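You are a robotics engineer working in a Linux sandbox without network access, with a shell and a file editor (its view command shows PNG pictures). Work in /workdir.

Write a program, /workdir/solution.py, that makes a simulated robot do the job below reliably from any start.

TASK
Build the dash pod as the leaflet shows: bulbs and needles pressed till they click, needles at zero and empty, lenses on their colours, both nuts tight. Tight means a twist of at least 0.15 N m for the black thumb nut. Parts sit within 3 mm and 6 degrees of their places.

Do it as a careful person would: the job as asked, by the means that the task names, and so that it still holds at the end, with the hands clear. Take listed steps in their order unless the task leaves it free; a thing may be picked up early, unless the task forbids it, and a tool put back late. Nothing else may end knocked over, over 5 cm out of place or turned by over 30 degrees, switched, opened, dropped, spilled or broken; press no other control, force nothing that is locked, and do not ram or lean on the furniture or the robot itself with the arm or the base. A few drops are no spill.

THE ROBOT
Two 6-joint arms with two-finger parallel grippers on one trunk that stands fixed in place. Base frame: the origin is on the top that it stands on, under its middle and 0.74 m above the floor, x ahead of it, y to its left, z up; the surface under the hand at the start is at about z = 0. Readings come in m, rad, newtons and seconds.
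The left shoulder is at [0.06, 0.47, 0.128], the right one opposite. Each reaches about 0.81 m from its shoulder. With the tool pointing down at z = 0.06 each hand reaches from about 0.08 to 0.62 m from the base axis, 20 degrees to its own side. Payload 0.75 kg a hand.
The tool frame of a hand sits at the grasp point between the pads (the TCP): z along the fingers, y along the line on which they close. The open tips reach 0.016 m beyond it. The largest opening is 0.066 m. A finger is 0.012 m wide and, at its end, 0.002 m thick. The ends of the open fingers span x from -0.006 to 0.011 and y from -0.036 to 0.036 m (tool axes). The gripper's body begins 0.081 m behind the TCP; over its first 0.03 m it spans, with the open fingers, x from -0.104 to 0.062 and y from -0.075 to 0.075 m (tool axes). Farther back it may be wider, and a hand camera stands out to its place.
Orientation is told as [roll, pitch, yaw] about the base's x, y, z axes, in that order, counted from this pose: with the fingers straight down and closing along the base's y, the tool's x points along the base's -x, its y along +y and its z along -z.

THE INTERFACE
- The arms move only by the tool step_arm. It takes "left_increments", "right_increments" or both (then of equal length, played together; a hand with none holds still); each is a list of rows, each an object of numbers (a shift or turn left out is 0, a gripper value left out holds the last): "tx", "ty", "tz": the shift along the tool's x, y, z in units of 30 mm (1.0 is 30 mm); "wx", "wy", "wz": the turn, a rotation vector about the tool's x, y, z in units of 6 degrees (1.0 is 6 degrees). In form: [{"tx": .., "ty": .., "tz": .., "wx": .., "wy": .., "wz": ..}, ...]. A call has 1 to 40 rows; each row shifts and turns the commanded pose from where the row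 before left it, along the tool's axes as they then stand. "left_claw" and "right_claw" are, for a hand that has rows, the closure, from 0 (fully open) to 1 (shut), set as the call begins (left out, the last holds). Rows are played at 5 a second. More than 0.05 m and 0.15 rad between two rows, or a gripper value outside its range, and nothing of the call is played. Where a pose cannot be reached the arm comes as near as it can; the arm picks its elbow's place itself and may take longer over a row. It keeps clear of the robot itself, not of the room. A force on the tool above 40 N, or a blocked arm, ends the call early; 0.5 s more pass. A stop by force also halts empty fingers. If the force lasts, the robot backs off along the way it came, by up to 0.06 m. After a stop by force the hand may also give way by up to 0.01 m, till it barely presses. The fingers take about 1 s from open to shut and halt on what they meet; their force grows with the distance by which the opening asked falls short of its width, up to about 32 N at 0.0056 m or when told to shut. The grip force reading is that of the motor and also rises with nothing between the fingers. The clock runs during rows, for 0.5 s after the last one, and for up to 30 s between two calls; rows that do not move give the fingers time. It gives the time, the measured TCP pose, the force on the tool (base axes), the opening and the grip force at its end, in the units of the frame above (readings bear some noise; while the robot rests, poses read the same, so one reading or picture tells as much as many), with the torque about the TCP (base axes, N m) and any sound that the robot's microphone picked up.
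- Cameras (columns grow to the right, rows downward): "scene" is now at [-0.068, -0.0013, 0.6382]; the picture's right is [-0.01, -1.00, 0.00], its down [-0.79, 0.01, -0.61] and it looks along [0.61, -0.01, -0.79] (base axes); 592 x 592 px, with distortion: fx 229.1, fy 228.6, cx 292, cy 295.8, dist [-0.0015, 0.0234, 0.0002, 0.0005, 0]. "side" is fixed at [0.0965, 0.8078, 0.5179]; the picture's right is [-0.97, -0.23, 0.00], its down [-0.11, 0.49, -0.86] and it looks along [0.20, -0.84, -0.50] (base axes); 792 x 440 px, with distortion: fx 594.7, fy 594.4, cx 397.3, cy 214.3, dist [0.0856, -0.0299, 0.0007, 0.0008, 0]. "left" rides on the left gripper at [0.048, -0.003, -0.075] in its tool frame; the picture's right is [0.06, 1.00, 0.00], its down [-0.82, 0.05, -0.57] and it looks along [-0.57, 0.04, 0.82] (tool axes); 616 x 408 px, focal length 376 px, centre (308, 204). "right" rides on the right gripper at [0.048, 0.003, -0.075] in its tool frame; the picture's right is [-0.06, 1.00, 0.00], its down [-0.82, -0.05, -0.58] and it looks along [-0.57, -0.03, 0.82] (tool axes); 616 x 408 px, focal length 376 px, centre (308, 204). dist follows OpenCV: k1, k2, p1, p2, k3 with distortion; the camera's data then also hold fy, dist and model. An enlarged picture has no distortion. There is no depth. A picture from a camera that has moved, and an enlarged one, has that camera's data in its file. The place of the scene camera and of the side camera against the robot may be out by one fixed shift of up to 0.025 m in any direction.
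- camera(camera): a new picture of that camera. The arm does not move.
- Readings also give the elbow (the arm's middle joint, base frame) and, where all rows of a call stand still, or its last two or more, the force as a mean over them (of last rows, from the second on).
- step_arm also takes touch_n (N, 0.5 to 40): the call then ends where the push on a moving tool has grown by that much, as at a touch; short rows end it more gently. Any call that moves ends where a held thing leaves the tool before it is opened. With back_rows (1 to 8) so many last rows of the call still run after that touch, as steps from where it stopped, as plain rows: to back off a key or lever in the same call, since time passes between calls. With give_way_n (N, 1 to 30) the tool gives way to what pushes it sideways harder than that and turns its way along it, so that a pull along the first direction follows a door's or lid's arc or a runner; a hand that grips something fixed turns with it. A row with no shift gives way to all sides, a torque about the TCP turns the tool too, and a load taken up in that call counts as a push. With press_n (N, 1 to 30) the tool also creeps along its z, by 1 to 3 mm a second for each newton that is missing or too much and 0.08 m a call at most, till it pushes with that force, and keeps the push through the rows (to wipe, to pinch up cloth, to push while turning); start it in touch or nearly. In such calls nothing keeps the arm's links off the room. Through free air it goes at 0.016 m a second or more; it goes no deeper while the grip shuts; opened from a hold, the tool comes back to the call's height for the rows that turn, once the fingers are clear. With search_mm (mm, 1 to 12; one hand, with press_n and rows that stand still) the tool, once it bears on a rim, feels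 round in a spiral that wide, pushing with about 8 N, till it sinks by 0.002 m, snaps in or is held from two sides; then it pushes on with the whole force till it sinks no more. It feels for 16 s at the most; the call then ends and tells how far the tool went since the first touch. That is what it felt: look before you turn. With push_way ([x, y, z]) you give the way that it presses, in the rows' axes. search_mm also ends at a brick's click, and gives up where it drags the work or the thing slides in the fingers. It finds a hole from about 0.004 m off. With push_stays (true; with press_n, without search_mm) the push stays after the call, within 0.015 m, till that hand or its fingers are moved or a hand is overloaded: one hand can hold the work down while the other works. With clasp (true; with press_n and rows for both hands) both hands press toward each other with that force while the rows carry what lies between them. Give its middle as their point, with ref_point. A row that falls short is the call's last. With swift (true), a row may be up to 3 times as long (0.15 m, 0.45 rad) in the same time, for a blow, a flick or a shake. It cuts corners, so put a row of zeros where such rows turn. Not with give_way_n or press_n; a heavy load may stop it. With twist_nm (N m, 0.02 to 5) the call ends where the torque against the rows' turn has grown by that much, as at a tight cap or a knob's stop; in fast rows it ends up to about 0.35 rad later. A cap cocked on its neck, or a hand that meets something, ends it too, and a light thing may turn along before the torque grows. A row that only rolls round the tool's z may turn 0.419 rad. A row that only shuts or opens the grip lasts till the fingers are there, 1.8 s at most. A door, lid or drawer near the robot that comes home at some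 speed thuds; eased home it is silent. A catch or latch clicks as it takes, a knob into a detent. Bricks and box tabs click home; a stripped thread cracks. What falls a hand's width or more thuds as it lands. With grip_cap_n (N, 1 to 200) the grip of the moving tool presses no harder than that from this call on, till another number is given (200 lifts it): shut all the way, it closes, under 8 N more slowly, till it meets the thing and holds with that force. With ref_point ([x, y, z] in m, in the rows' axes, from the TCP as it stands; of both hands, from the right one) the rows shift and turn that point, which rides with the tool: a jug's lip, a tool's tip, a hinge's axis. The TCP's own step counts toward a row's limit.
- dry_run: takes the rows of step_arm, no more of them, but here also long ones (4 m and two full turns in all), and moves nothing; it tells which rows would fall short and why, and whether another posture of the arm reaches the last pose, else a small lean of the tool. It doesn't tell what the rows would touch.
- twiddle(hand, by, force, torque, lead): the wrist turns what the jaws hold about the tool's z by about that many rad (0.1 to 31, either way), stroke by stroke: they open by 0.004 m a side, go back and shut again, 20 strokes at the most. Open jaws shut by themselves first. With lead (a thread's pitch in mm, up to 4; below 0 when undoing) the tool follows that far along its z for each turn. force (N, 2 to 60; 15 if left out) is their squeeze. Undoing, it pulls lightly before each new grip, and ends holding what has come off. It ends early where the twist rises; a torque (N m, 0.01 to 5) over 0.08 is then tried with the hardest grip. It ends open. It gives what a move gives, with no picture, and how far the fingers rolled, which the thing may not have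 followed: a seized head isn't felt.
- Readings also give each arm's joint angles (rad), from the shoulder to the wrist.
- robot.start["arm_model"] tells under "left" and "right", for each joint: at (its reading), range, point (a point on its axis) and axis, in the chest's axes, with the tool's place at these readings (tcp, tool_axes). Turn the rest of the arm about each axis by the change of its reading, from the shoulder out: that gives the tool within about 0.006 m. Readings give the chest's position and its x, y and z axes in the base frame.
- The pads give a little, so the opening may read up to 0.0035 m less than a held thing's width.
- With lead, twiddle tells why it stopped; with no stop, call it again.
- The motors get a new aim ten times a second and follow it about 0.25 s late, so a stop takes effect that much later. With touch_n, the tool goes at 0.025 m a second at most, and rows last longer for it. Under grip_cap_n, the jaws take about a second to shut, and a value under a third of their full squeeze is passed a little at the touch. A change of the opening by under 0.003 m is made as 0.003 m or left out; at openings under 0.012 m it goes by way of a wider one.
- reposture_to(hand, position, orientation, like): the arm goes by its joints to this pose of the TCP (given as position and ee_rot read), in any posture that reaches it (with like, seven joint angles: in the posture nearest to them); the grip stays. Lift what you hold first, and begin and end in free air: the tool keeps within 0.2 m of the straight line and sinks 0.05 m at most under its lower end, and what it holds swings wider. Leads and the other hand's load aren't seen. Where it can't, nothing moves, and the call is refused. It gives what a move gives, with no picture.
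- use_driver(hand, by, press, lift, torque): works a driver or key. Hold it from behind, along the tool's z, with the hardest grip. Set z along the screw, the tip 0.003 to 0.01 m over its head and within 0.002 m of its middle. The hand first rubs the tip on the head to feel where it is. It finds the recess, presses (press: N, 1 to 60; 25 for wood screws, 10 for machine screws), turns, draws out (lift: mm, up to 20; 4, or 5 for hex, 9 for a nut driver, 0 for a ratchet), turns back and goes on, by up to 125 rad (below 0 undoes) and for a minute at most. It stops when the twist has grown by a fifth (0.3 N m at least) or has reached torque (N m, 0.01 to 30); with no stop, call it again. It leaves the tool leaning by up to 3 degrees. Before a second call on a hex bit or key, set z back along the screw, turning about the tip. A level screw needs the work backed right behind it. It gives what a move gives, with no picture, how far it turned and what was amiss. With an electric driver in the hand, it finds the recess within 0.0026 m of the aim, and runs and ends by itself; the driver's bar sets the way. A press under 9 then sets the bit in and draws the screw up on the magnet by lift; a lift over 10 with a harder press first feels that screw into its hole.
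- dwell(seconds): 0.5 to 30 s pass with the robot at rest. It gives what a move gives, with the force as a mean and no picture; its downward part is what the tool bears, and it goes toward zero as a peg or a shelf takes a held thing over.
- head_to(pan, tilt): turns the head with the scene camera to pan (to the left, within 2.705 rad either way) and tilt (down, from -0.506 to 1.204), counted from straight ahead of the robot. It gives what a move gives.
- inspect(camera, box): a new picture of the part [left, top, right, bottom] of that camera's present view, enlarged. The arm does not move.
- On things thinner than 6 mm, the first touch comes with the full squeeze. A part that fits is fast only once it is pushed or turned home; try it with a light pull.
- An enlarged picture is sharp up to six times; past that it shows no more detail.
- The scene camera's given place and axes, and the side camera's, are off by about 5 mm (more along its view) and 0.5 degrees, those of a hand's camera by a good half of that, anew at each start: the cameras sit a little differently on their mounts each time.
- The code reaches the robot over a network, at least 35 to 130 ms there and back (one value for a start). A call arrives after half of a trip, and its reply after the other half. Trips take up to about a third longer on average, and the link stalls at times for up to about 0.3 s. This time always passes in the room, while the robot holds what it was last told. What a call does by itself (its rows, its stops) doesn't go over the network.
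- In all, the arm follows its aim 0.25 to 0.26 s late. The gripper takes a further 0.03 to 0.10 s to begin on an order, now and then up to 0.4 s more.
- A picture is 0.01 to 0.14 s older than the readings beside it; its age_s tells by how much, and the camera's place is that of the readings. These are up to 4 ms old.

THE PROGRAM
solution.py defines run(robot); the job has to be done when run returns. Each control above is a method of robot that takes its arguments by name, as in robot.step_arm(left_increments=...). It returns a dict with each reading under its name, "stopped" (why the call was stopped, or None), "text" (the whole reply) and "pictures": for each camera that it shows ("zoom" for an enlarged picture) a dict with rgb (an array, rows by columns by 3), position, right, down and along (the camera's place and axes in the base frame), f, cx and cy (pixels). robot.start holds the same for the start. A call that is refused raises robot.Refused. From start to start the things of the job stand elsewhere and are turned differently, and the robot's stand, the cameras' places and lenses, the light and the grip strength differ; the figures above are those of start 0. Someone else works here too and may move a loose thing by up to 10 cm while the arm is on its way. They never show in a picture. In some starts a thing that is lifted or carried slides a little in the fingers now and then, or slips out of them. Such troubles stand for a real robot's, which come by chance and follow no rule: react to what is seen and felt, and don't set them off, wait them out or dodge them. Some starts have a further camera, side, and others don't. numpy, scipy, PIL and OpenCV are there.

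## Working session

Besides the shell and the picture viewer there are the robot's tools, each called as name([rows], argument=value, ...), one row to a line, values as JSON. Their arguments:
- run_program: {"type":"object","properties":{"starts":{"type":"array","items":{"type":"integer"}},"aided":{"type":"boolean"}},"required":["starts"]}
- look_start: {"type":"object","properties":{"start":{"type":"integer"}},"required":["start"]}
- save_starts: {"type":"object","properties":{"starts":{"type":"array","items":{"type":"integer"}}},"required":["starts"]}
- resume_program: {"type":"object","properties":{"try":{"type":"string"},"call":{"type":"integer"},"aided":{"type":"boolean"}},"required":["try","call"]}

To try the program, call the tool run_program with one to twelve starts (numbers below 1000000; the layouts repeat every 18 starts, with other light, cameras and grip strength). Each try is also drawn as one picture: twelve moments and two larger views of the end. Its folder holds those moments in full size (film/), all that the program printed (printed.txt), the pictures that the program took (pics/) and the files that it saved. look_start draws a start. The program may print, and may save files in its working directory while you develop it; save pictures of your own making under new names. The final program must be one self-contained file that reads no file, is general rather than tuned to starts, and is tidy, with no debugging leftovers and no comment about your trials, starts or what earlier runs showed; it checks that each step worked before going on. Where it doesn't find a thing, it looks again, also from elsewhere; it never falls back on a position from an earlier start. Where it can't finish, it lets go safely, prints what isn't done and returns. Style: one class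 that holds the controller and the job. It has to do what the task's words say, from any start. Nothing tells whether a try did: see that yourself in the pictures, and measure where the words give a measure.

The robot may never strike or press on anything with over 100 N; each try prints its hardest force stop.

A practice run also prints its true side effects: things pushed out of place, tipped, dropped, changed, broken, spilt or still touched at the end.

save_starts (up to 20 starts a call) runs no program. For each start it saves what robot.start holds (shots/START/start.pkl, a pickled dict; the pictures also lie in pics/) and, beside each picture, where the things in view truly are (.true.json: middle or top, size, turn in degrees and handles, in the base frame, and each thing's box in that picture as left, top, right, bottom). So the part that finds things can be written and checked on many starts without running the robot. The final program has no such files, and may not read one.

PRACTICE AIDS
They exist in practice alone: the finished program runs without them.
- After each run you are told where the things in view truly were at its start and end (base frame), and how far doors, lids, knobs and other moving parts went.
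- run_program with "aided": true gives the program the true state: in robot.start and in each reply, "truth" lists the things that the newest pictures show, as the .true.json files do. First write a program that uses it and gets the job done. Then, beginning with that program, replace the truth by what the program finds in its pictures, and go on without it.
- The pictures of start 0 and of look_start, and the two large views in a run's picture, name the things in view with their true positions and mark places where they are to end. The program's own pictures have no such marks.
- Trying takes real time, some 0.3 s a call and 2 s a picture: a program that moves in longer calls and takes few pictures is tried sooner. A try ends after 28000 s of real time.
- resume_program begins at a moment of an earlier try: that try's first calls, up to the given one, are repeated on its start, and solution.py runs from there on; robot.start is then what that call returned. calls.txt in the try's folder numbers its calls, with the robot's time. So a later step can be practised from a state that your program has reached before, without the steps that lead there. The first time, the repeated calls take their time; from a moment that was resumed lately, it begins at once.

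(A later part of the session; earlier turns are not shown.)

```bash
cd /workdir && cat src/75* src/80* devx.py exp.py ed.py
```

```text
    # ------------------------------------------------------------ the nuts

    @staticmethod
    def wound_back(arm, tools):
        """Which of these tool poses leaves the wrist free for a whole stroke."""
        return np.nan_to_num(np.abs(joints_for(arm, tools)[:, 5] - arm.side * STROKE / 2), nan=9.0).argmin()

    def start_nut(self, arm, part, seat):
        """Sets a nut on its stud and turns it till the thread holds it against a light pull."""
        tips = shift(z=THREAD) @ seat @ spin('z', FINE_TURNS)
        tip = tips[self.wound_back(arm, tips @ inverse(part.grip))]
        self.travel(arm, joints_for(arm, shift(z=24.0) @ tip @ inverse(part.grip)))
        self.check_grip(arm, part)
        for _ in range(3):
            self.glide(arm, shift(z=9.0) @ tip @ inverse(part.grip), 5)
            self.check_grip(arm, part)
            self.settle(arm, tip @ inverse(part.grip), (0.6, 0.6, 3), part.grip, 8)
            self.push(arm, tip @ inverse(part.grip), 3)
            self.note('pushed', arm, part, tip, 3)
            before = self.tool(arm)[2, 3]
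            self.roll(arm, STROKE, 0.2)
            self.push(arm, self.tool(arm), -5)
            sunk = before - self.tool(arm)[2, 3]
            self.note('sunk', sunk, arm.force)
            self.ease(arm)
            if sunk > 0:
                arm.held, part.pose, part.clicked = None, shift(z=THREAD - PITCH) @ part.seat, True
                return
            self.glide(arm, shift(z=9.0) @ self.tool(arm), 5)
            self.roll(arm, -STROKE, 0.3)
        raise Trouble('the nut does not take the thread')

    def regrip_nut(self, arm, part):
        """Opens the hand, winds the wrist back and takes hold of the nut on its stud again."""
        tools = part.pose @ shift(z=6.5) @ spin('z', FINE_TURNS) @ DOWN @ shift(-0.7, 0.0, -TIP)
        tool = tools[self.wound_back(arm, tools)]
        self.jaws(arm, 33, rows=4)
        if np.linalg.norm(gap(self.tool(arm), tool)[:3]) < 10:
            self.roll(arm, arm.side * (arm.q[5] - joints_for(arm, tool)[5]), 0.39)
        else:
            self.travel(arm, joints_for(arm, shift(z=25.0) @ tool))
            self.look(arm)
            self.glide(arm, shift(z=8.0) @ tool, 5)
        self.look(arm)
        self.settle(arm, tool, (1.0, 1.0, 1.5), tries=4)
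        self.jaws(arm, 0, rows=5)
        if abs(arm.width - part.kind.width + 1.2) > 2.5:
            raise Trouble('the nut is not between the fingers')
        self.ease(arm)

    def feel_turn(self, arm, twists):
        """One stroke in small steps; says whether it ended because the twist had grown to that of a tight nut."""
        grown = 0.0
        while arm.side * arm.aim_q[5] > -STROKE / 2:
            self.roll(arm, 0.06 if grown > 0.1 else 0.2, 0.25, rest=0)
            before, grown = grown, arm.torque[2] - np.median(twists)
            self.note('twist', '%.2f %.2f lag %.0f' % (arm.torque[2], grown, 1000 * (arm.aim_q - arm.q)[5]), self.tool(arm)[:3, 3])
            if grown > TIGHT + 0.1 or min(before, grown) > TIGHT + 0.03:
                return True
            twists += [arm.torque[2]] * int(grown < 0.1)
        return False

    def tighten(self, part):
        """Runs a nut down its thread, stroke by stroke, till it is tight."""
        arm, twists = self.arms[int(part.seat[1, 3] < 0)], []
        arm = min(self.arms, key=lambda other: (self.parked(other), other is not arm))
        self.remap()
        for _ in range(12):
            self.regrip_nut(arm, part)
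            left = part.pose[2, 3] - part.seat[2, 3]
            if left > 2 * PITCH:
                self.roll(arm, STROKE, 0.3)
                twists.append(arm.torque[2])
                self.note('stroke', left, arm.torque[2], self.tool(arm)[:3, 3])
            elif self.feel_turn(arm, twists or [arm.torque[2]]):
                part.pose = part.seat
                self.ease(arm)
                self.jaws(arm, 33, rows=4)
                self.glide(arm, shift(z=30.0) @ self.tool(arm))
                return self.measure(arm, part)
            part.pose = shift(z=max(left - PITCH * STROKE / (2 * np.pi), 0.0)) @ part.seat
            self.ease(arm)
        raise Trouble('the nut does not get tight')

    # ------------------------------------------------------------ the job

    def mount(self, part):
        """Does what is still to be done for a part to be in its seat and fast."""
        if any(part is other for other in self.lost()):
            self.hunt(part)
        if not part.clicked and (part.pose is None or not self.seated(part)):
            self.bring(part)
        if part.kind.name == 'nut':
            self.tighten(part)
        if not self.seated(part):
            raise Trouble('the %s has not come to sit in its seat' % part.kind.name)
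        if part.kind.clicks and not part.clicked:
            self.press(part)
            if not part.clicked:
                raise Trouble('the %s has not clicked' % part.kind.name)
        part.done = True

    def withdraw(self, arm):
        """Gets a hand clear of the work; it keeps a part only if it still has a proper hold of it."""
        if self.parked(arm) and arm.held is None:
            return
        if not self.holds(arm):
            arm.held = None
            self.jaws(arm, min(66.0, arm.width + 2 * PLAY + 2), rows=4)
        self.glide(arm, raised(self.tool(arm), np.clip(130 - self.tool(arm)[2, 3], 5, 60)), 6, free=False)

    def recover(self, tries):
        """Gets ready for another try: a part that is still held is put down after two failures."""
        for arm in self.arms:
            self.withdraw(arm)
            if arm.held is not None and tries > 1:
                self.remap()
                self.set_down(arm, arm.held)
        if all(arm.held is None for arm in self.arms):
            self.survey()

    def persist(self, step, limit):
        """Tries a step again and again, with ever more varied grasps; says whether it worked."""
        for tries in range(limit):
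            self.unrest = 1.5 * max(tries - 1, 0)
            try:
                if tries and self.leaflet is not None:
                    self.recover(tries)
                step()
                return True
            except (Trouble, self.robot.Refused) as trouble:
                print('Trouble: %s' % trouble)
                self.note('TROUBLE', trouble)
        return False

    def get_ready(self):
        for arm in self.arms:
            self.park(arm)
        if self.leaflet is None:
            self.find_bench()
            self.survey()
        for arm in self.arms:
            if arm.white is None:
                self.calibrate(arm)

    def leave(self):
        """Puts down what is still held and takes both hands away."""
        for arm in self.arms:
            if arm.held is not None:
                self.remap()
                self.set_down(arm, arm.held)
        for arm in self.arms:
            self.park(arm)

    def build(self):
        if self.persist(self.get_ready, 3):
            for part in self.parts:
                if not self.persist(lambda: self.mount(part), 12):
                    break
        self.persist(self.leave, 3)
        missing = [part.kind.name for part in self.parts if not part.done]
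        print('Not done: ' + ', '.join(missing) if missing else 'The dash pod is built.')


import pickle,time,os,json
np.set_printoptions(precision=2,suppress=True,linewidth=200)
MR=np.array([1,1,1,1e3,1e3,1e3]); DG=np.array([1,1,1,57.3,57.3,57.3])
ORG={s:o for ss,o in (((0,7,10,14),(350,-10)),((1,2,13,16),(350,-60)),((4,6,8),(350,40)),((3,11),(350,90)),((9,17),(250,-10)),((12,),(300,-10)),((5,),(300,40)),((15,),(300,40))) for s in ss}
def overlay(view,kind,pose,H,size=300):
    e=shown_edges(view,kind,pose,H); c=project(view,carry(pose,kind.skin)); s=np.ptp(c,axis=0).max()*1.5+20; lo=(c.min(0)+c.max(0))/2-s/2; sc=size/s
    im=cv2.warpAffine((255*(view.image[:,:,::-1]/255)**.8).astype(np.uint8),np.array([[sc,0,-lo[0]*sc],[0,sc,-lo[1]*sc]]),(size,size),flags=cv2.INTER_CUBIC)
    for a in (project(view,e[:,:3])-lo)*sc: cv2.circle(im,tuple((a*16).astype(int).tolist()),8,(0,255,0),-1,cv2.LINE_AA,4)
    return im
class Dev(DashPodBuilder):
    keep=False
    def __init__(s,robot):
        s.st=int(os.getcwd().split('start')[-1]); s.log=[]; s.t0=time.time(); s.f=open('log.txt','w'); s.n=0; os.makedirs('ov',exist_ok=True)
        if 'left' not in robot.start.get('pictures',{}):
            robot.start['pictures']={c:robot.camera(camera=c)['pictures'][c] for c in('left','right')}
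        super().__init__(robot)
    def p(s,*a): print('%.0f'%s.reply['time'],*a,file=s.f,flush=True)
    def take_in(s,reply):
        super().take_in(reply)
        x={k:v for k,v in reply.items() if not k.startswith(('left_','right_','chest','head','left j','right j')) and k not in('time','text','pictures','truth','arm_model') and v and k!='arm_model'}
        x.pop('arm_model',0)
        if x: s.p('   REPLY',x)
    def note(s,tag,*a):
        if not isinstance(tag,str):
            view,expected=a; s.p('   look',tag.name,'share %.2f'%view.share,gap(expected,view.pose)*MR); return
        if tag in('refit','grip'):
            part,view,pose,share=a[:4]; old=a[4] if len(a)>4 else part.pose; M=shift(*part.kind.middle); s.n+=1
            if s.keep or share<.5: s.log.append(dict(kind='fit',n=s.n,tag=tag,name=part.kind.name,view=dict(vars(view),image=view.image.round().astype(np.uint8)),old=old,new=pose,spread=a[5]))
            im=overlay(view,part.kind,pose,s.heights); cv2.putText(im,'%d %s %.2f'%(s.n,tag,share),(3,14),0,.5,(0,0,255),1); cv2.imwrite('ov/%03d.jpg'%s.n,im)
            s.p(tag,'#%d'%s.n,part.kind.name,'share %.2f'%share,'moved',gap(old@M,pose@M)*DG,'at',pose[:3,3])
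        elif tag=='found':
            part,view,fit=a; s.n+=1; im=overlay(view,part.kind,fit.pose,s.heights); cv2.putText(im,'%d found %.2f %.2f'%(s.n,fit.share,fit.colour),(3,14),0,.5,(0,0,255),1); cv2.imwrite('ov/%03d.jpg'%s.n,im)
            s.p('found #%d'%s.n,part.kind.name,carry(fit.pose,part.kind.middle[None])[0],'lean %.0f share %.2f col %.2f'%(np.degrees(np.arccos(np.clip(fit.pose[2,2],-1,1))),fit.share,fit.colour))
        elif tag in('at grasp','closed'): s.p(tag,gap(a[1],s.tool(a[0]))*DG,'w %.1f'%a[0].width,'F',a[0].force)
        elif tag in('over','pushed'): s.log.append(dict(kind='push',tag=tag,F=a[3:],**{k:getattr(a[0],k) for k in('side','q','aim_q','force','torque','lag')})); s.p(tag,*a[3:],gap(a[2],s.tool(a[0])@a[1].grip)*DG,'w %.1f'%a[0].width,'F',a[0].force)
        else: s.p(tag,*a)
    def truth(s):
        tr=s.robot.camera(camera='scene')['truth']; tr=tr['things'] if isinstance(tr,dict) else tr
        for t in tr: t['c']=np.array(t['centre'])*1e3-np.r_[ORG[s.st%18],0]
        return tr
    def mount(s,part):
        s.p('=====',part.kind.name); super().mount(part); M=shift(*part.kind.middle); s.p('DONE',part.kind.name,gap(part.seat@M,part.pose@M)*DG,'real %.0f cpu %.0f'%(time.time()-s.t0,time.process_time()))
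    def panorama(s):
        v=super().panorama(); cv2.imwrite('ov/pano_%04d.jpg'%s.reply['time'],cv2.resize(v.image[:,:,::-1].astype(np.uint8),None,fx=.6,fy=.6,interpolation=cv2.INTER_AREA)); return v
    def save(s): pickle.dump(s.log,open('log.pkl','wb'))
    def dump(s):
        s.take_in(s.robot.dwell(seconds=0.5)); s.p('DUMP',s.reply['time'])
        d=dict(arms=[dict(vars(a),held=[p is a.held for p in s.parts]) for a in s.arms],other={k:v for k,v in vars(s).items() if k in('ground','scene','leaflet')},parts=[{k:v for k,v in vars(p).items() if k not in('kind','seat')} for p in s.parts])
        d['other']['ground']=s.ground.astype(np.float16)
        import gzip; pickle.dump(d,gzip.open('st_%.1f.pkl'%s.reply['time'],'wb',1))
    def load(s):
        import glob,gzip
        f=min(sorted(glob.glob('/workdir/runs/*_start%d/st_*.pkl'%s.st))[::-1],key=lambda f:abs(float(f.split('st_')[-1][:-4])-s.reply['time'])); s.p('LOAD',f); d=pickle.load(gzip.open(f,'rb')); vars(s).update(d['other']); s.ground=s.ground.astype(np.float32)
        for a,b in zip(s.arms+s.parts,d['arms']+d['parts']): vars(a).update(b)
        for a in s.arms: a.held=next((p for p,h in zip(s.parts,a.held) if h),None)
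        s.remap()
    def begin(s):
        if s.robot.start['time']>5: return s.load()
        s.get_ready()
        s.dump()
    def tr(s,part):
        names={'bulb':'dash bulb','nut':'black thumb nut','cover':'dash pod cover'}; n=names.get(part.kind.name,part.kind.name.replace(' lens',' lamp lens'))
        c=carry(part.seat if part.pose is None else part.pose,part.kind.middle[None])[0]
        t=min((t for t in s.truth() if t['name']==n),key=lambda t:np.linalg.norm(t['c']-c),default=None)
        s.p('TRUTH',n,*((t['c'],t['tilt'],t['yaw']) if t else ()),'clicked',part.clicked)
def run(robot):
    d=Dev(robot)
    try: d.build()
    finally: d.p('END real %.0f cpu %.0f'%(time.time()-d.t0,time.process_time())); d.save()
def sub(f,a,b,c=1):
    import glob
    f=glob.glob('/workdir/src/%s*'%f)[0] if f[0].isdigit() else f
    s=open(f).read(); assert a in s,(f,a); open(f,'w').write(s.replace(a,b,c))
def between(f,a,b,new):
    import glob
    f=glob.glob('/workdir/src/%s*'%f)[0] if f[0].isdigit() else f
    s=open(f).read(); i=s.index(a); j=s.index(b,i) if b else len(s); open(f,'w').write(s[:i]+new+s[j:])
```

```bash
cd /workdir && grep -n -A40 "===== blue lens" runs/027_start40/log.txt | grep -v "look\|settle" | head -70; ls runs/027_start40/ov | tail -30
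```

```text
242:557 ===== blue lens
243-557 grasp blue lens left lean 0 cost 2.6
245-562 refit #65 blue lens share 0.81 moved [-0.19 -0.08  0.12  0.2   0.44 -1.66] at [-35.01 160.    11.96]
247-566 refit #66 blue lens share 0.85 moved [-0.14 -0.07 -0.04 -0.07  0.05  0.03] at [-35.16 159.91  11.91]
249-569 closed [ 0.02 -0.53 -0.27 -0.01  0.09 -0.08] w 19.8 F [ 2.   -2.45  8.61]
251-571 grip #67 blue lens share 0.86 moved [ 0.4   0.02 -0.18 -0.14 -0.03 -0.42] at [-34.26 160.32  41.46]
253-575 grip #68 blue lens share 0.68 moved [-0.07 -0.11  0.34  0.07 -0.23  0.  ] at [-27.74  15.95  73.86]
255-577 grip #69 blue lens share 0.72 moved [ 0.05  0.06 -0.21 -0.18 -0.04 -0.3 ] at [-27.19  15.8   60.27]
258-585 peck [-0.71  0.04 -6.63 -0.16  0.18 -0.  ] [ 0.45 -0.37  0.02] [ 1.2 -0.6  8.3]
260-586 grip #70 blue lens share 0.72 moved [-0.02 -0.06  0.06 -0.03  0.01  0.13] at [-27.    16.74  40.39]
261-589 peck [-0.62  0.36 -6.23 -0.01  0.17 -0.01] [ 0.02 -0.35  0.02] [ 2.4 -4.  10.7]
263-590 grip #71 blue lens share 0.76 moved [-0.01  0.04  0.13  0.24  0.4   0.19] at [-27.11  17.93  39.2 ]
264-593 peck [ 0.04  0.12 -4.21 -0.07 -0.02 -0.06] [-0.35 -0.13  0.02] [ 0.9 -2.   3.6]
265-595 pushed 3 [ 0.05  0.26 -0.33  0.15 -0.22  0.21] w 19.8 F [ 3.  -5.1 12.9]
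267-601 refit #72 blue lens share 0.50 moved [-0.28 -1.11  0.46 -5.57  1.69  0.05] at [-27.6   14.81  26.42]
268-601 TROUBLE the blue lens has not come to sit in its seat
269-611 found #73 cover [  60.93 -237.91   33.61] lean 0 share 0.78 col 0.66
270-611 found #74 speedometer [ 60.47 193.32  26.72] lean 1 share 0.81 col 0.87
271-611 found #75 fuel gauge [ 98.4  270.22  26.94] lean 1 share 0.76 col 0.69
272-611 found #76 long needle [-102.17 -162.93   17.29] lean 1 share 0.76 col 0.93
273-611 found #77 green lens [-19.99 273.07  27.09] lean 0 share 0.93 col 0.87
274-611 found #78 nut [ -45.4  -338.81   19.41] lean 1 share 0.72 col 0.89
275-611 found #79 nut [ -91.41 -321.72   19.42] lean 0 share 0.68 col 0.83
276-611 found #80 short needle [ -62.65 -205.43   17.3 ] lean 1 share 0.74 col 0.96
277-611 found #81 blue lens [-40.32  15.46  61.39] lean 115 share 0.82 col 0.88
278:611 ===== blue lens
279-611 grasp blue lens left lean 128 cost 41.1
281-626 refit #82 blue lens share 0.48 moved [ 0.18  1.68  0.01 -1.28 -8.93 -9.1 ] at [-54.75  17.15  65.78]
282-626 grasp blue lens left lean 52 cost 8.1
284-632 refit #83 blue lens share 0.17 moved [-2.82 -4.04 -0.73 -9.92 -3.07  4.69] at [-57.77  12.6   64.29]
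285-632 TROUBLE the blue lens is not where it was
286-644 found #84 cover [  61.   -237.92   33.51] lean 0 share 0.76 col 0.65
287-644 found #85 speedometer [ 60.5  193.34  26.66] lean 1 share 0.83 col 0.87
288-644 found #86 fuel gauge [ 98.39 270.18  26.96] lean 1 share 0.77 col 0.69
289-644 found #87 long needle [-102.11 -162.91   17.28] lean 1 share 0.74 col 0.93
290-644 found #88 green lens [-19.93 273.05  27.09] lean 0 share 0.92 col 0.87
291-644 found #89 nut [ -45.39 -338.79   19.41] lean 1 share 0.73 col 0.89
292-644 found #90 nut [ -91.4  -321.73   19.41] lean 0 share 0.71 col 0.83
293-644 found #91 short needle [ -62.58 -205.41   17.29] lean 1 share 0.73 col 0.96
294-644 found #92 blue lens [-40.35  15.46  61.39] lean 115 share 0.82 col 0.89
295:644 ===== blue lens
296-644 grasp blue lens left lean 128 cost 41.3
298-658 refit #93 blue lens share 0.47 moved [ 0.26  1.02 -0.   -1.15 -8.77 -8.77] at [-54.69  16.46  65.77]
299-658 grasp blue lens left lean 52 cost 8.7
301-664 refit #94 blue lens share 0.23 moved [ -1.     3.86   0.04 -11.4   -2.99   8.16] at [-55.81  19.04  65.17]
302-664 TROUBLE the blue lens is not where it was
303-676 found #95 cover [  60.95 -237.93   33.53] lean 0 share 0.77 col 0.65
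304-676 found #96 speedometer [ 60.5  193.37  26.69] lean 1 share 0.82 col 0.87
305-676 found #97 fuel gauge [ 98.4  270.21  26.96] lean 1 share 0.76 col 0.69
306-676 found #98 long needle [-102.16 -162.9    17.28] lean 1 share 0.75 col 0.92
307-676 found #99 green lens [-19.94 273.06  27.09] lean 0 share 0.92 col 0.88
308-676 found #100 nut [ -45.41 -338.79   19.42] lean 1 share 0.71 col 0.90
309-676 found #101 nut [ -91.45 -321.72   19.41] lean 0 share 0.70 col 0.83
310-676 found #102 short needle [ -62.63 -205.41   17.29] lean 2 share 0.71 col 0.96
311-676 found #103 blue lens [-41.79  15.16  61.39] lean 65 share 0.85 col 0.88
312:676 ===== blue lens
313-676 grasp blue lens left lean -10 cost 4.5
315-690 refit #104 blue lens share 0.25 moved [ 0.64 -0.46  0.02  0.46 -3.43  0.59] at [-27.22  17.19  55.72]
316-690 TROUBLE the blue lens is not where it was
317-702 found #105 cover [  60.91 -237.9    33.59] lean 0 share 0.76 col 0.64
318-702 found #106 speedometer [ 60.49 193.35  26.69] lean 1 share 0.83 col 0.87
319-702 found #107 fuel gauge [ 98.4  270.18  26.97] lean 1 share 0.76 col 0.69
320-702 found #108 long needle [-102.15 -162.92   17.28] lean 1 share 0.74 col 0.92
321-702 found #109 green lens [-19.91 273.07  27.1 ] lean 0 share 0.92 col 0.88
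322-702 found #110 nut [ -45.41 -338.82   19.41] lean 1 share 0.72 col 0.89
323-702 found #111 nut [ -91.43 -321.75   19.41] lean 0 share 0.69 col 0.83
324-702 found #112 short needle [ -62.6  -205.43   17.29] lean 2 share 0.73 col 0.96
325-702 found #113 blue lens [-40.43  16.24  61.4 ] lean 115 share 0.72 col 0.86
326:702 ===== blue lens
327-702 grasp blue lens left lean -110 cost 41.5
172.jpg
173.jpg
174.jpg
175.jpg
176.jpg
177.jpg
178.jpg
179.jpg
180.jpg
181.jpg
182.jpg
183.jpg
184.jpg
185.jpg
186.jpg
187.jpg
188.jpg
189.jpg
pano_0009.jpg
pano_0610.jpg
pano_0643.jpg
pano_0676.jpg
pano_0702.jpg
pano_0723.jpg
pano_0745.jpg
pano_0770.jpg
pano_0802.jpg
pano_0828.jpg
pano_0863.jpg
pano_0890.jpg
```

```bash
cd /workdir && awk '$1>150 && $1<300' runs/027_start42/log.txt | grep -v "look" | cut -c1-170 | head -90; cat mont.py
```

```text
152 settle [ 1.05 -0.14  0.19] [-0.2  -0.17  1.5 ] [-2.9  4.5  1.4]
154 settle [-0.91  0.21 -0.81] [ 0.43 -0.26  1.62] [ 2.3 -3.4  3.1]
156 peck [-0.25  0.42 -5.5  -0.28 -0.12  0.11] [ 0.43 -0.26  1.62] [ 2.1 -4.1  6.9]
158 grip #22 bulb share 0.74 moved [-0.14 -0.03 -4.24  1.28 24.27  5.87] at [-32.36 -50.68  34.36]
161 peck [-0.56 -0.01 -4.67 -0.31  0.1  -0.14] [ 0.28 -0.01  1.62] [ 0.4 -2.6  3. ]
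163 pushed 3 [-1.21  0.04  0.57  0.17 -0.16  0.08] w 10.2 F [-0.6 -0.5  8.7]
165 pushed 7 [-2.52  0.24 -1.78  0.46  0.14 -0.16] w 10.0 F [ 0.3  0.1 14. ]
166 pushed 11 [-2.57  0.16 -1.86  0.31  0.25 -0.11] w 10.0 F [-1.7  4.  14.9]
171 refit #23 bulb share 0.61 moved [ 3.64  1.    1.12 -0.06 -2.1   4.24] at [-25.48 -49.83  26.37]
194 settle [-0.69 -1.04  0.88] [0. 0. 0.] [-2.  -3.2  1. ]
196 settle [-1.22 -0.54  0.01] [-0.41 -0.62  0.53] [1.6 1.6 3.5]
198 settle [-0.47  0.9  -0.34] [-1.14 -0.95  0.54] [-0.2 -1.8  1. ]
201 press 6 [-0.07 -3.62 -9.93 -1.25  0.41 -0.11] [-0.4 -0.7  3.9]
202 press 11 [ -1.44  -5.42 -16.39  -2.03   0.86  -0.09] [-0.4 -0.5  3. ]
203 press 16 [ -1.75  -5.58 -17.15  -2.15   0.8   -0.1 ] [-5.8 -8.5  9.2]
205 press 21 [ -1.77  -5.53 -17.16  -2.25   0.86  -0.1 ] [-1.7 -0.7 16.5]
206 press 26 [ -1.8   -5.54 -17.27  -2.21   0.92  -0.07] [ 1.9  3.1 24.4]
207 press 31 [ -1.85  -5.47 -17.28  -2.18   0.88  -0.05] [-4.2 -6.5 24. ]
209 press 36 [ -1.77  -5.51 -17.33  -2.35   0.59   0.05] [-0.1 -0.5 29.7]
212 TROUBLE the bulb has not clicked
224 found #24 cover [  60.95 -237.96   33.69] lean 0 share 0.77 col 0.65
224 found #25 speedometer [ 71.34 190.13  26.31] lean 1 share 0.88 col 0.86
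224 found #26 fuel gauge [ 87.6  276.04  26.92] lean 1 share 0.83 col 0.64
224 found #27 long needle [ -94.57 -136.68   17.28] lean 1 share 0.82 col 0.93
224 found #28 orange lens [-34.98 212.08  27.13] lean 0 share 0.89 col 0.97
224 found #29 red lens [ 24.16 323.01  27.1 ] lean 1 share 0.93 col 0.97
224 found #30 blue lens [-34.87 159.98  27.09] lean 0 share 0.95 col 0.88
224 found #31 green lens [ 33.22 270.01  27.1 ] lean 1 share 0.84 col 0.91
224 found #32 bulb [-130.16  244.75   17.99] lean 89 share 0.93 col 0.91
224 found #33 bulb [-77.23 113.1   18.  ] lean 89 share 0.76 col 0.81
224 found #34 bulb [-86.93 335.88  18.01] lean 89 share 0.74 col 0.69
224 found #35 bulb [-99.9  265.04  25.01] lean 0 share 0.65 col 0.47
224 found #36 nut [ -85.26 -272.86   19.42] lean 1 share 0.74 col 0.83
224 found #37 nut [ -40.24 -266.95   19.42] lean 1 share 0.70 col 0.84
224 found #38 short needle [ -93.49 -220.51   17.29] lean 1 share 0.78 col 0.97
224 ===== bulb
224 grasp bulb left lean 0 cost 3.0
242 refit #39 bulb share 0.65 moved [-0.1  -0.04 -0.01  0.1  -0.42 -0.45] at [-99.95 264.98  12.79]
245 refit #40 bulb share 0.64 moved [ 0.13 -0.13  0.01  0.9  -0.26  0.34] at [-99.76 265.04  12.8 ]
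247 settle [0.69 0.28 0.23] [0. 0. 0.] [ 1.1 -0.7  3.6]
248 closed [-0.78 -0.19 -0.65  0.13  0.13  0.15] w 10.2 F [-0.36  0.94  5.08]
250 grip #41 bulb share 0.70 moved [-0.04  0.02 -0.01 -0.37  0.15  0.02] at [-101.6   265.31   42.3 ]
259 grip #42 bulb share 0.81 moved [-0.05 -0.04 -0.13  0.19 -0.48  0.04] at [-26.96 -51.28  55.31]
260 grip #43 bulb share 0.70 moved [ 0.03 -0.01  0.07  0.07 -0.23  0.01] at [-25.46 -51.62  40.18]
262 settle [-0.23  0.58 -0.78] [0. 0. 0.] [ 1.3 -3.9  3.3]
264 peck [-0.91  3.45 -7.43  0.69  0.6   0.11] [0. 0. 0.] [  5.4 -10.2  12.4]
265 grip #44 bulb share 0.64 moved [-0.01 -0.03 -0.05  0.14  0.02 -0.  ] at [-27.47 -52.02  40.34]
268 peck [-0.1  -0.31 -2.74  0.09  0.04  0.16] [-0.55  1.    0.  ] [ 1.  -0.4  2.8]
270 pushed 3 [ 0.29 -0.39  1.26  0.16 -0.15  0.17] w 10.2 F [-2.9  6.4  8.7]
272 pushed 7 [ 0.28 -0.36  1.25 -0.06 -0.16  0.15] w 10.2 F [ 0.8 -4.2 13.7]
273    REPLY {'heard': 'snap'}
273 pushed 11 [ 0.33 -0.16 -0.02 -0.02 -0.15  0.15] w 10.2 F [ 3.2 -7.1 17.6]
278 refit #45 bulb share 0.72 moved [-0.5   0.29  0.25  0.05 -0.94 -0.26] at [-26.89 -50.92  27.21]
278 DONE bulb [-0.14  0.06  0.21  0.08 -1.18 -0.19] real 297 cpu 30
278 ===== bulb
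278 grasp bulb left lean -45 cost 5.5
283 refit #46 bulb share 0.68 moved [ 0.2   0.1   0.04  0.87 -1.12 -0.2 ] at [-120.96  253.09   18.1 ]
286 refit #47 bulb share 0.74 moved [-0.17 -0.11 -0.17 -1.65  1.47  0.11] at [-121.15  252.99   17.47]
288 settle [-1.09 -0.64  0.34] [0. 0. 0.] [ 0.4 -0.9  4.5]
290 settle [-0.59  0.76  0.3 ] [-0.65 -0.39  0.2 ] [ 1.2 -2.2  5.8]
291 closed [ 0.31 -0.36 -0.45  0.16 -0.32 -0.01] w 10.2 F [-0.31 -0.01  6.  ]
293 grip #48 bulb share 0.80 moved [ 0.22  0.13 -0.19  1.3  -1.42  0.05] at [-121.47  255.62   47.36]
298 grip #49 bulb share 0.74 moved [ 0.28  0.42  0.22 -0.12 -0.05  0.07] at [  6.62 -18.11  55.85]
import sys,cv2,numpy as np
def mont(files,out,cols=2,scale=1.0,label=True):
    ims=[cv2.imread(f) if isinstance(f,str) else f for f in files]
    ims=[cv2.resize(i,None,fx=scale,fy=scale,interpolation=cv2.INTER_AREA if scale<1 else cv2.INTER_CUBIC) for i in ims]
    h=max(i.shape[0] for i in ims); w=max(i.shape[1] for i in ims)
    rows=(len(ims)+cols-1)//cols
    M=np.zeros((rows*h,cols*w,3),np.uint8)
    for k,i in enumerate(ims):
        if label and isinstance(files[k],str): cv2.putText(i,files[k].split('/')[-1][:-4],(3,14),0,0.45,(0,255,255),1)
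        M[k//cols*h:k//cols*h+i.shape[0],k%cols*w:k%cols*w+i.shape[1]]=i
    cv2.imwrite(out,M)
if __name__=='__main__':
    mont(sys.argv[4:],sys.argv[1],int(sys.argv[2]),float(sys.argv[3]))
```

```bash
cd /workdir && awk '$1>120 && $1<157' runs/027_start42/log.txt | grep -v "look" | cut -c1-170 | head -40; python mont.py tmp/m.png 5 1 runs/027_start42/ov/0{18,19,20,21,22,23}.jpg runs/027_start40/ov/0{71,72,81,82}.jpg
```

```text
130 refit #17 bulb share 0.66 moved [-0.05 -0.13  0.13 -0.11  0.06 -0.39] at [-99.93 184.87  12.95]
133 refit #18 bulb share 0.63 moved [-0.04 -0.09  0.18  0.27 -0.3   0.22] at [-99.91 184.84  13.13]
135 settle [ 0.13  0.76 -0.31] [0. 0. 0.] [ 0.6 -1.2  3.3]
137 closed [-0.61 -0.6  -0.09  0.06  0.07 -0.33] w 10.2 F [ 1.84 -2.5   5.39]
138 grip #19 bulb share 0.65 moved [-0.09 -0.03 -0.08 -0.12  0.05  0.  ] at [-101.73  186.62   41.35]
147 grip #20 bulb share 0.75 moved [-0.02 -0.05 -0.01  0.12 -0.2   0.01] at [-26.87 -51.17  55.18]
149 grip #21 bulb share 0.80 moved [-0.07 -0.04 -0.22  0.19 -0.08  0.01] at [-26.41 -51.82  42.5 ]
150 settle [-0.33 -0.29  3.12] [0. 0. 0.] [ 3.5 -4.4  3.2]
152 settle [ 1.05 -0.14  0.19] [-0.2  -0.17  1.5 ] [-2.9  4.5  1.4]
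154 settle [-0.91  0.21 -0.81] [ 0.43 -0.26  1.62] [ 2.3 -3.4  3.1]
156 peck [-0.25  0.42 -5.5  -0.28 -0.12  0.11] [ 0.43 -0.26  1.62] [ 2.1 -4.1  6.9]
```

View /workdir/tmp/m.png

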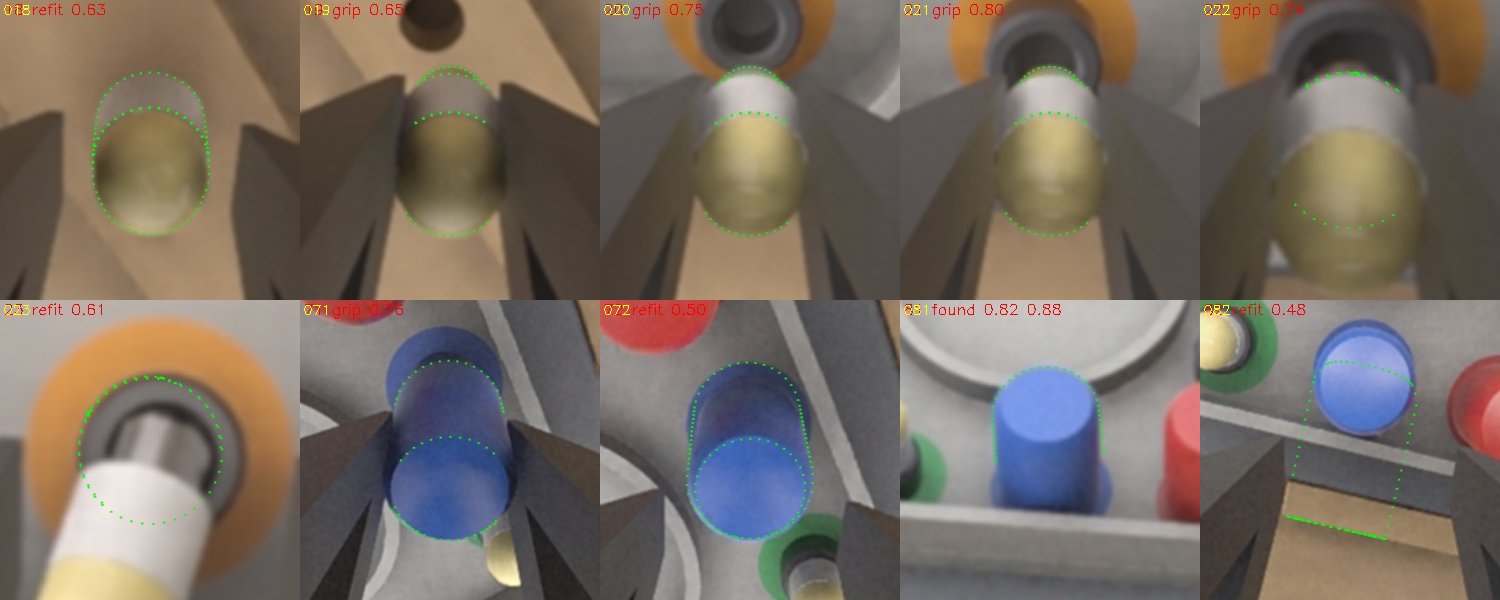

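```bash
cd /workdir && awk '$1>425 && $1<505' runs/027_start36/log.txt | grep -v "look" | cut -c1-150 | head -48; grep -h "REPLY" runs/*/log.txt | grep -v snap | cut -d' ' -f2- | cut -c1-200 | sort | uniq -c | sort -rn | head -20
```

```text
427 tumble lean -52 cost 5.9
433 refit #43 bulb share 0.76 moved [ 0.35 -1.03 -0.92 -2.78  2.13  0.2 ] at [-51.13 293.41  17.82]
435 settle [ 0.27  1.09 -0.86] [0. 0. 0.] [ 0.3 -1.2  3.9]
437 settle [-0.7  -0.08  0.6 ] [ 0.16  0.66 -0.51] [ 0.7 -0.8  2.9]
439 closed [ 0.73  0.19 -0.67 -0.3  -0.22  0.28] w 10.1 F [ 0.   -1.11  4.1 ]
440 grip #44 bulb share 0.92 moved [ 0.11  0.02 -0.63  0.55 -0.35 -0.28] at [-51.37 293.61  48.44]
447 grip #45 bulb share 0.65 moved [ 0.57  0.06 -0.38  0.07  3.11 -0.15] at [-26.53  16.34  53.8 ]
449 grip #46 bulb share 0.65 moved [ 5.18  0.27 -1.28 -1.75  3.37 -5.47] at [-21.27  17.17  40.31]
450 settle [ 0.58 -0.42  2.23] [0. 0. 0.] [-0.6  4.3  2.5]
452 settle [-1.15  0.84 -0.82] [ 0.35 -0.25  1.34] [-0.9  0.9  1.9]
454 settle [ 0.01  0.37 -0.31] [-0.34  0.25  0.84] [-1.1 -0.5  3.6]
456 peck [ 0.56  1.38 -5.49  0.31  0.27  0.01] [-0.34  0.25  0.84] [-0.5 -0.8  4.5]
458 grip #47 bulb share 0.71 moved [ 0.72  0.24  0.04  0.56 -1.86  0.24] at [-27.84  19.06  38.78]
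460 peck [-1.61 -0.79 -5.47  0.17  0.45 -0.1 ] [-0.    1.08  0.04] [-1.4 -0.6  6.4]
462 grip #48 bulb share 0.70 moved [-0.05  0.12 -0.02  0.2   0.38 -0.23] at [-29.21  18.26  38.1 ]
464 peck [ 0.71 -0.15 -5.34  0.28  0.36 -0.09] [-0.97  0.6   0.04] [-1.3  3.   6.4]
465 grip #49 bulb share 0.70 moved [ 0.17  0.08  0.    0.18 -0.62 -0.1 ] at [-28.04  18.46  38.33]
468 peck [-0.01  0.7  -5.41  0.32  0.07  0.08] [-0.54  0.51  0.04] [-1.6  0.5  5.8]
469 grip #50 bulb share 0.71 moved [ 0.09  0.07  0.    0.11 -0.05 -0.05] at [-28.57  19.13  38.89]
472 peck [-0.29  0.11 -5.39  0.33  0.57 -0.04] [-0.55  0.94  0.04] [-1.7 -0.1  6. ]
473 grip #51 bulb share 0.68 moved [-0.28  0.05  0.    0.08  0.73 -0.11] at [-28.92  18.5   38.71]
476 peck [ 0.66 -0.33 -5.52  0.34  0.42 -0.12] [-0.73  1.    0.04] [-0.6  1.9  5.9]
477 grip #52 bulb share 0.70 moved [ 0.29  0.14  0.02  0.28 -0.74  0.01] at [-28.12  18.9   38.8 ]
480 peck [-0.34 -0.12 -5.61  0.17  0.23  0.07] [-0.33  0.8   0.04] [-0.9 -0.1  5.2]
481 grip #53 bulb share 0.69 moved [-0.26  0.09 -0.02  0.16  0.78 -0.18] at [-28.86  18.18  38.33]
484 peck [-0.05  0.08 -5.45  0.16  0.45 -0.09] [-0.53  0.73  0.04] [-0.8  0.9  6.3]
485 grip #54 bulb share 0.69 moved [-0.06  0.12  0.01  0.22  0.3  -0.14] at [-28.52  18.52  38.22]
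487 peck [-0.22  0.07 -5.45  0.27  0.52  0.07] [-0.56  0.78  0.04] [-1.2  1.5  6.5]
489 grip #55 bulb share 0.68 moved [ 0.01  0.09  0.01  0.14 -0.16 -0.14] at [-28.39  18.12  37.55]
491 peck [ 0.   -0.55 -5.53 -0.13  0.37  0.11] [-0.7   0.82  0.04] [-2.1  5.9  6.8]
493 grip #56 bulb share 0.73 moved [ 0.14  0.08 -0.01  0.    0.25 -0.15] at [-28.28  16.93  39.25]
495 peck [ 0.53  0.55 -5.54 -0.14  0.31 -0.17] [-0.7   0.49  0.04] [-1.  -0.1  4.4]
496 grip #57 bulb share 0.71 moved [ 0.02  0.06  0.01 -0.02  0.16 -0.12] at [-29.22  18.22  39.31]
499 peck [-0.43  0.39 -5.59  0.41  0.41 -0.07] [-0.38  0.82 -0.76] [-1.8 -0.4  7. ]
500 grip #58 bulb share 0.71 moved [-0.35  0.01  0.   -0.16  0.82  0.02] at [-28.98  20.56  36.18]
500 TROUBLE the bulb does not go into its seat
503 ===== bulb
     14    REPLY {"left joints allow a turn about the tool's z of": [1.222, -4.887]}
      6    REPLY {"left joints allow a turn about the tool's z of": [2.443, -3.491]}
      5    REPLY {"right joints allow a turn about the tool's z of": [5.76, -0.175]}
      4    REPLY {"left joints allow a turn about the tool's z of": [4.712, -1.396]}
      4    REPLY {"left joints allow a turn about the tool's z of": [2.967, -2.967]}
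      3    REPLY {"right joints allow a turn about the tool's z of": [2.967, -2.967]}
      2    REPLY {'stopped': 'the jaws are shut, and hold nothing'}
      2    REPLY {'arm_model': {'left': {'at': [0.88418, 0.1686, 0.00017, 1.26344, 0.00035, 1.72613, 0.87965], 'range': [[-3.05433, 3.05433], [-1.81514, 1.22173], [0.0, 0.0], [0.03491, 3.10669], [-3.05433, 3.
      2    REPLY {"right joints allow a turn about the tool's z of": [4.712, -1.222]}
      2    REPLY {"right joints allow a turn about the tool's z of": [4.538, -1.571]}
      2    REPLY {"right joints allow a turn about the tool's z of": [1.92, -4.014]}
      2    REPLY {"right joints allow a turn about the tool's z of": [1.745, -4.363]}
      2    REPLY {"right joints allow a turn about the tool's z of": [1.222, -4.712]}
      2    REPLY {"left joints allow a turn about the tool's z of": [4.014, -1.92]}
      2    REPLY {"left joints allow a turn about the tool's z of": [2.793, -3.316]}
      2    REPLY {"left joints allow a turn about the tool's z of": [1.396, -4.538]}
      2    REPLY {"left joints allow a turn about the tool's z of": [1.222, -4.712]}
      2    REPLY {"left joints allow a turn about the tool's z of": [0.349, -5.76]}
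      1    REPLY {'stopped': 'the grip shut on nothing', 'fingers rolled': 0.785, 'strokes': 1}
      1    REPLY {'stopped': 'the arm has no room for the strokes', 'fingers rolled': 1.065, 'strokes': 4}
```

```bash
cd /workdir && python mont.py tmp/m.png 5 1 runs/027_start36/ov/0{44,45,46,47,48,58,59,60,61,62}.jpg; awk '$1>500 && $1<640' runs/027_start36/log.txt | grep -v "look\|settle" | cut -c1-150 | grep -v "peck" | head -12;  grep -h "REPLY" runs/*/log.txt | grep stopped | cut -d' ' -f2- | cut -c1-300 | sort | uniq -c; grep -h -i "commanded" runs/*/*.txt | cut -c1-250 | sort | uniq | head
```

```text
503 ===== bulb
506 grip #59 bulb share 0.74 moved [-0.72  0.16  0.15  0.04 -0.42  0.14] at [-27.31  16.71  57.35]
508 grip #60 bulb share 0.70 moved [ 0.25 -0.01  0.   -0.22 -0.66 -0.09] at [-26.58  17.13  41.19]
514 grip #61 bulb share 0.74 moved [ 0.29  0.02 -0.08  0.09  0.52  0.05] at [-26.73  18.16  38.17]
518 grip #62 bulb share 0.73 moved [-0.14  0.12  0.09  0.05 -0.74 -0.04] at [-28.14  20.05  38.83]
522 grip #63 bulb share 0.73 moved [ 0.21  0.07 -0.07  0.14  0.34 -0.04] at [-27.56  18.6   38.03]
526 grip #64 bulb share 0.73 moved [-0.09  0.11  0.04  0.06 -0.05 -0.04] at [-28.57  17.88  38.21]
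530 grip #65 bulb share 0.73 moved [-0.19  0.1   0.03  0.    0.14 -0.02] at [-26.94  19.05  40.74]
534 grip #66 bulb share 0.73 moved [ 0.1   0.09 -0.    0.08 -0.42 -0.02] at [-28.2   18.22  39.31]
538 grip #67 bulb share 0.75 moved [-0.04  0.08 -0.01  0.17  0.52 -0.05] at [-29.46  18.06  39.  ]
542 grip #68 bulb share 0.74 moved [ 0.07  0.08  0.02  0.04 -0.54 -0.02] at [-27.82  18.47  38.51]
545 grip #69 bulb share 0.74 moved [-0.22  0.12 -0.    0.08  0.66  0.06] at [-28.85  19.5   37.98]
      1    REPLY {'stopped': 'stopped in row 7 (right hand): the held thing left the tool; the commanded pose is now the measured one', 'stopped in row 7 (right hand)': 'the held thing left the tool; the commanded pose is now the measured one'}
      1    REPLY {'stopped': 'the arm has no room for the strokes', 'fingers rolled': 1.065, 'strokes': 4}
      1    REPLY {'stopped': 'the grip shut on nothing', 'fingers rolled': 0.785, 'strokes': 1}
      2    REPLY {'stopped': 'the jaws are shut, and hold nothing'}
129    REPLY {'stopped': 'stopped in row 7 (right hand): the held thing left the tool; the commanded pose is now the measured one', 'stopped in row 7 (right hand)': 'the held thing left the tool; the commanded pose is now the measured one'}
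<run_path>.Trouble: the right arm was stopped: stopped in row 7 (right hand): the held thing left the tool; the commanded pose is now the measured one
down2 t 35.2 [266.5  58.6  29.6] [0.003, -0.068, -1.049] F [0.6, -2.0, 2.9] None stopped in row 2 (left hand): the force on the tool passed its limit at 48 N (the readings are from after the stop); the commanded pose is now the measured one {'stops s
touch t 8.4 [260.7  68.   29.1] [0.005, -0.014, -1.047] F [-0.1, 0.5, 3.4] None stopped in row 21 (left hand): the force on the tool changed by as much as was asked; the commanded pose now lies on the row's line, as far along as the tool got {'stoppe
```

View /workdir/tmp/m.png

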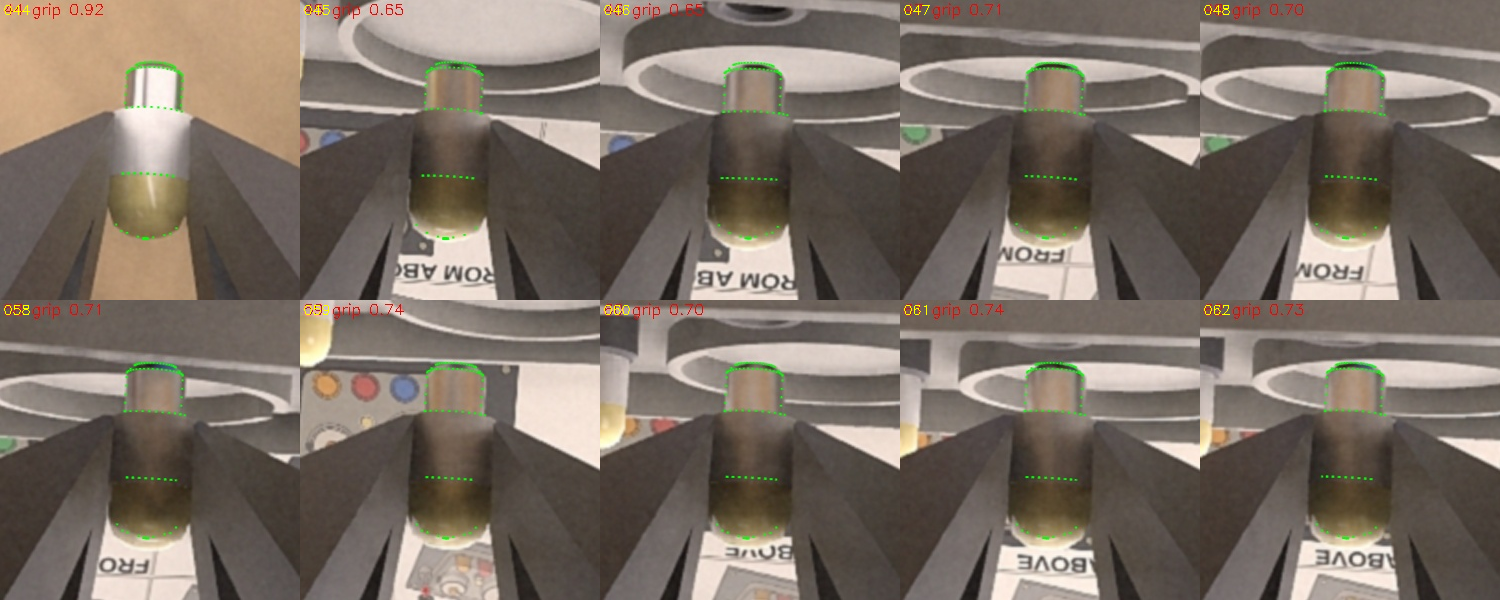

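```bash
cd /workdir && cat > solution.py <<'EOF'
import numpy as np
def run(robot):
    def go(tag, rows):
        r = robot.step_arm(left_increments=rows)
        print(tag, np.round(np.array(r['left_position'])*1e3,1), r['stopped'], [l for l in r['text'].split('\n') if not l.startswith(('left_','right_','chest','head'))][:4])
        return r
    go('up', [{'tz':-1.5}]*14)
    go('still', [{}]*3)
    go('down30', [{'tz':1.0}]+[{}]*3)
    r=go('down30', [{'tz':1.0}]+[{}]*3)
    r=robot.reposture_to(hand='left', position=r['left_position'], orientation=r['left_ee_rot'])
    print('repost', np.round(np.array(r['left_position'])*1e3,1), r['time'])
    go('down30', [{'tz':1.0}]+[{}]*3)
EOF
```

```text
(no output)
```

run_program(starts=[0])

```text
start 0: the program ran to its end; ended at 7 s after 6 calls; force stops 0; side effects: none; picture: runs/028_start0/film.png
truly, at the start (base frame, m): green lamp lens middle [0.337, 0.254, 0.027], turned -94.0 degrees; blue lamp lens middle [0.315, 0.15, 0.027], turned -90.0 degrees; red lamp lens middle [0.383, 0.328, 0.027], turned 93.0 degrees; orange lamp lens middle [0.315, 0.202, 0.027], turned -90.0 degrees; speedometer middle [0.41, 0.183, 0.027], turned -90.0 degrees; fuel gauge middle [0.457, 0.352, 0.023], turned -56.0 degrees; dash pod cover middle [0.411, -0.248, 0.034], turned -90.0 degrees; dash bulb middle [0.275, 0.292, 0.018], turned 176.0 degrees; dash bulb middle [0.196, 0.265, 0.012], turned 180.0 degrees; dash bulb middle [0.25, 0.215, 0.025], turned -90.0 degrees; dash bulb middle [0.223, 0.147, 0.018], turned 2.0 degrees; dash bulb middle [0.216, 0.093, 0.018], turned 51.0 degrees; long needle middle [0.236, -0.131, 0.017], turned 52.0 degrees; short needle middle [0.255, -0.231, 0.017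], turned -90.0 degrees; black thumb nut middle [0.25, -0.285, 0.019], turned -90.0 degrees; black thumb nut middle [0.301, -0.282, 0.019], turned 83.0 degrees
truly, at the end (base frame, m): green lamp lens middle [0.337, 0.254, 0.027], turned -94.0 degrees; blue lamp lens middle [0.315, 0.15, 0.027], turned -90.0 degrees; red lamp lens middle [0.383, 0.328, 0.027], turned 93.0 degrees; orange lamp lens middle [0.315, 0.202, 0.027], turned -90.0 degrees; speedometer middle [0.41, 0.183, 0.027], turned -90.0 degrees; fuel gauge middle [0.457, 0.352, 0.023], turned -56.0 degrees; dash pod cover middle [0.411, -0.248, 0.034], turned -90.0 degrees; dash bulb middle [0.275, 0.292, 0.018], turned 176.0 degrees; dash bulb middle [0.196, 0.265, 0.012], turned 180.0 degrees; dash bulb middle [0.25, 0.215, 0.025], turned -90.0 degrees; dash bulb middle [0.223, 0.147, 0.018], turned 2.0 degrees; dash bulb middle [0.216, 0.093, 0.018], turned 51.0 degrees; long needle middle [0.236, -0.131, 0.017], turned 52.0 degrees; short needle middle [0.255, -0.231, 0.017], turned -90.0 degrees; black thumb nut middle [0.25, -0.285, 0.019], turned -90.0 degrees; black thumb nut middle [0.301, -0.282, 0.019], turned 83.0 degrees
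up [270.9  96.7 345.1] None ['time: 1.0', 'left hand out of reach, approached as far as the arm can: row 2 (row 2: joint 5 at its end (1 is at the shoulder); short by 0.025 m and 0.0 rad)', "left joints allow a turn about the tool's z of: [4.014, -1.92]"]
still [271.   96.6 345.2] None ['time: 2.2', "left joints allow a turn about the tool's z of: [4.014, -1.92]"]
down30 [273.5  92.6 307.9] None ['time: 3.7', "left joints allow a turn about the tool's z of: [4.014, -1.92]"]
down30 [272.7  93.6 275.7] None ['time: 5.1', "left joints allow a turn about the tool's z of: [4.014, -1.92]"]
repost [273.3  93.  272.9] 6.0
down30 [273.3  93.  231.8] None ['time: 7.4', "left joints allow a turn about the tool's z of: [4.014, -1.92]"]
```

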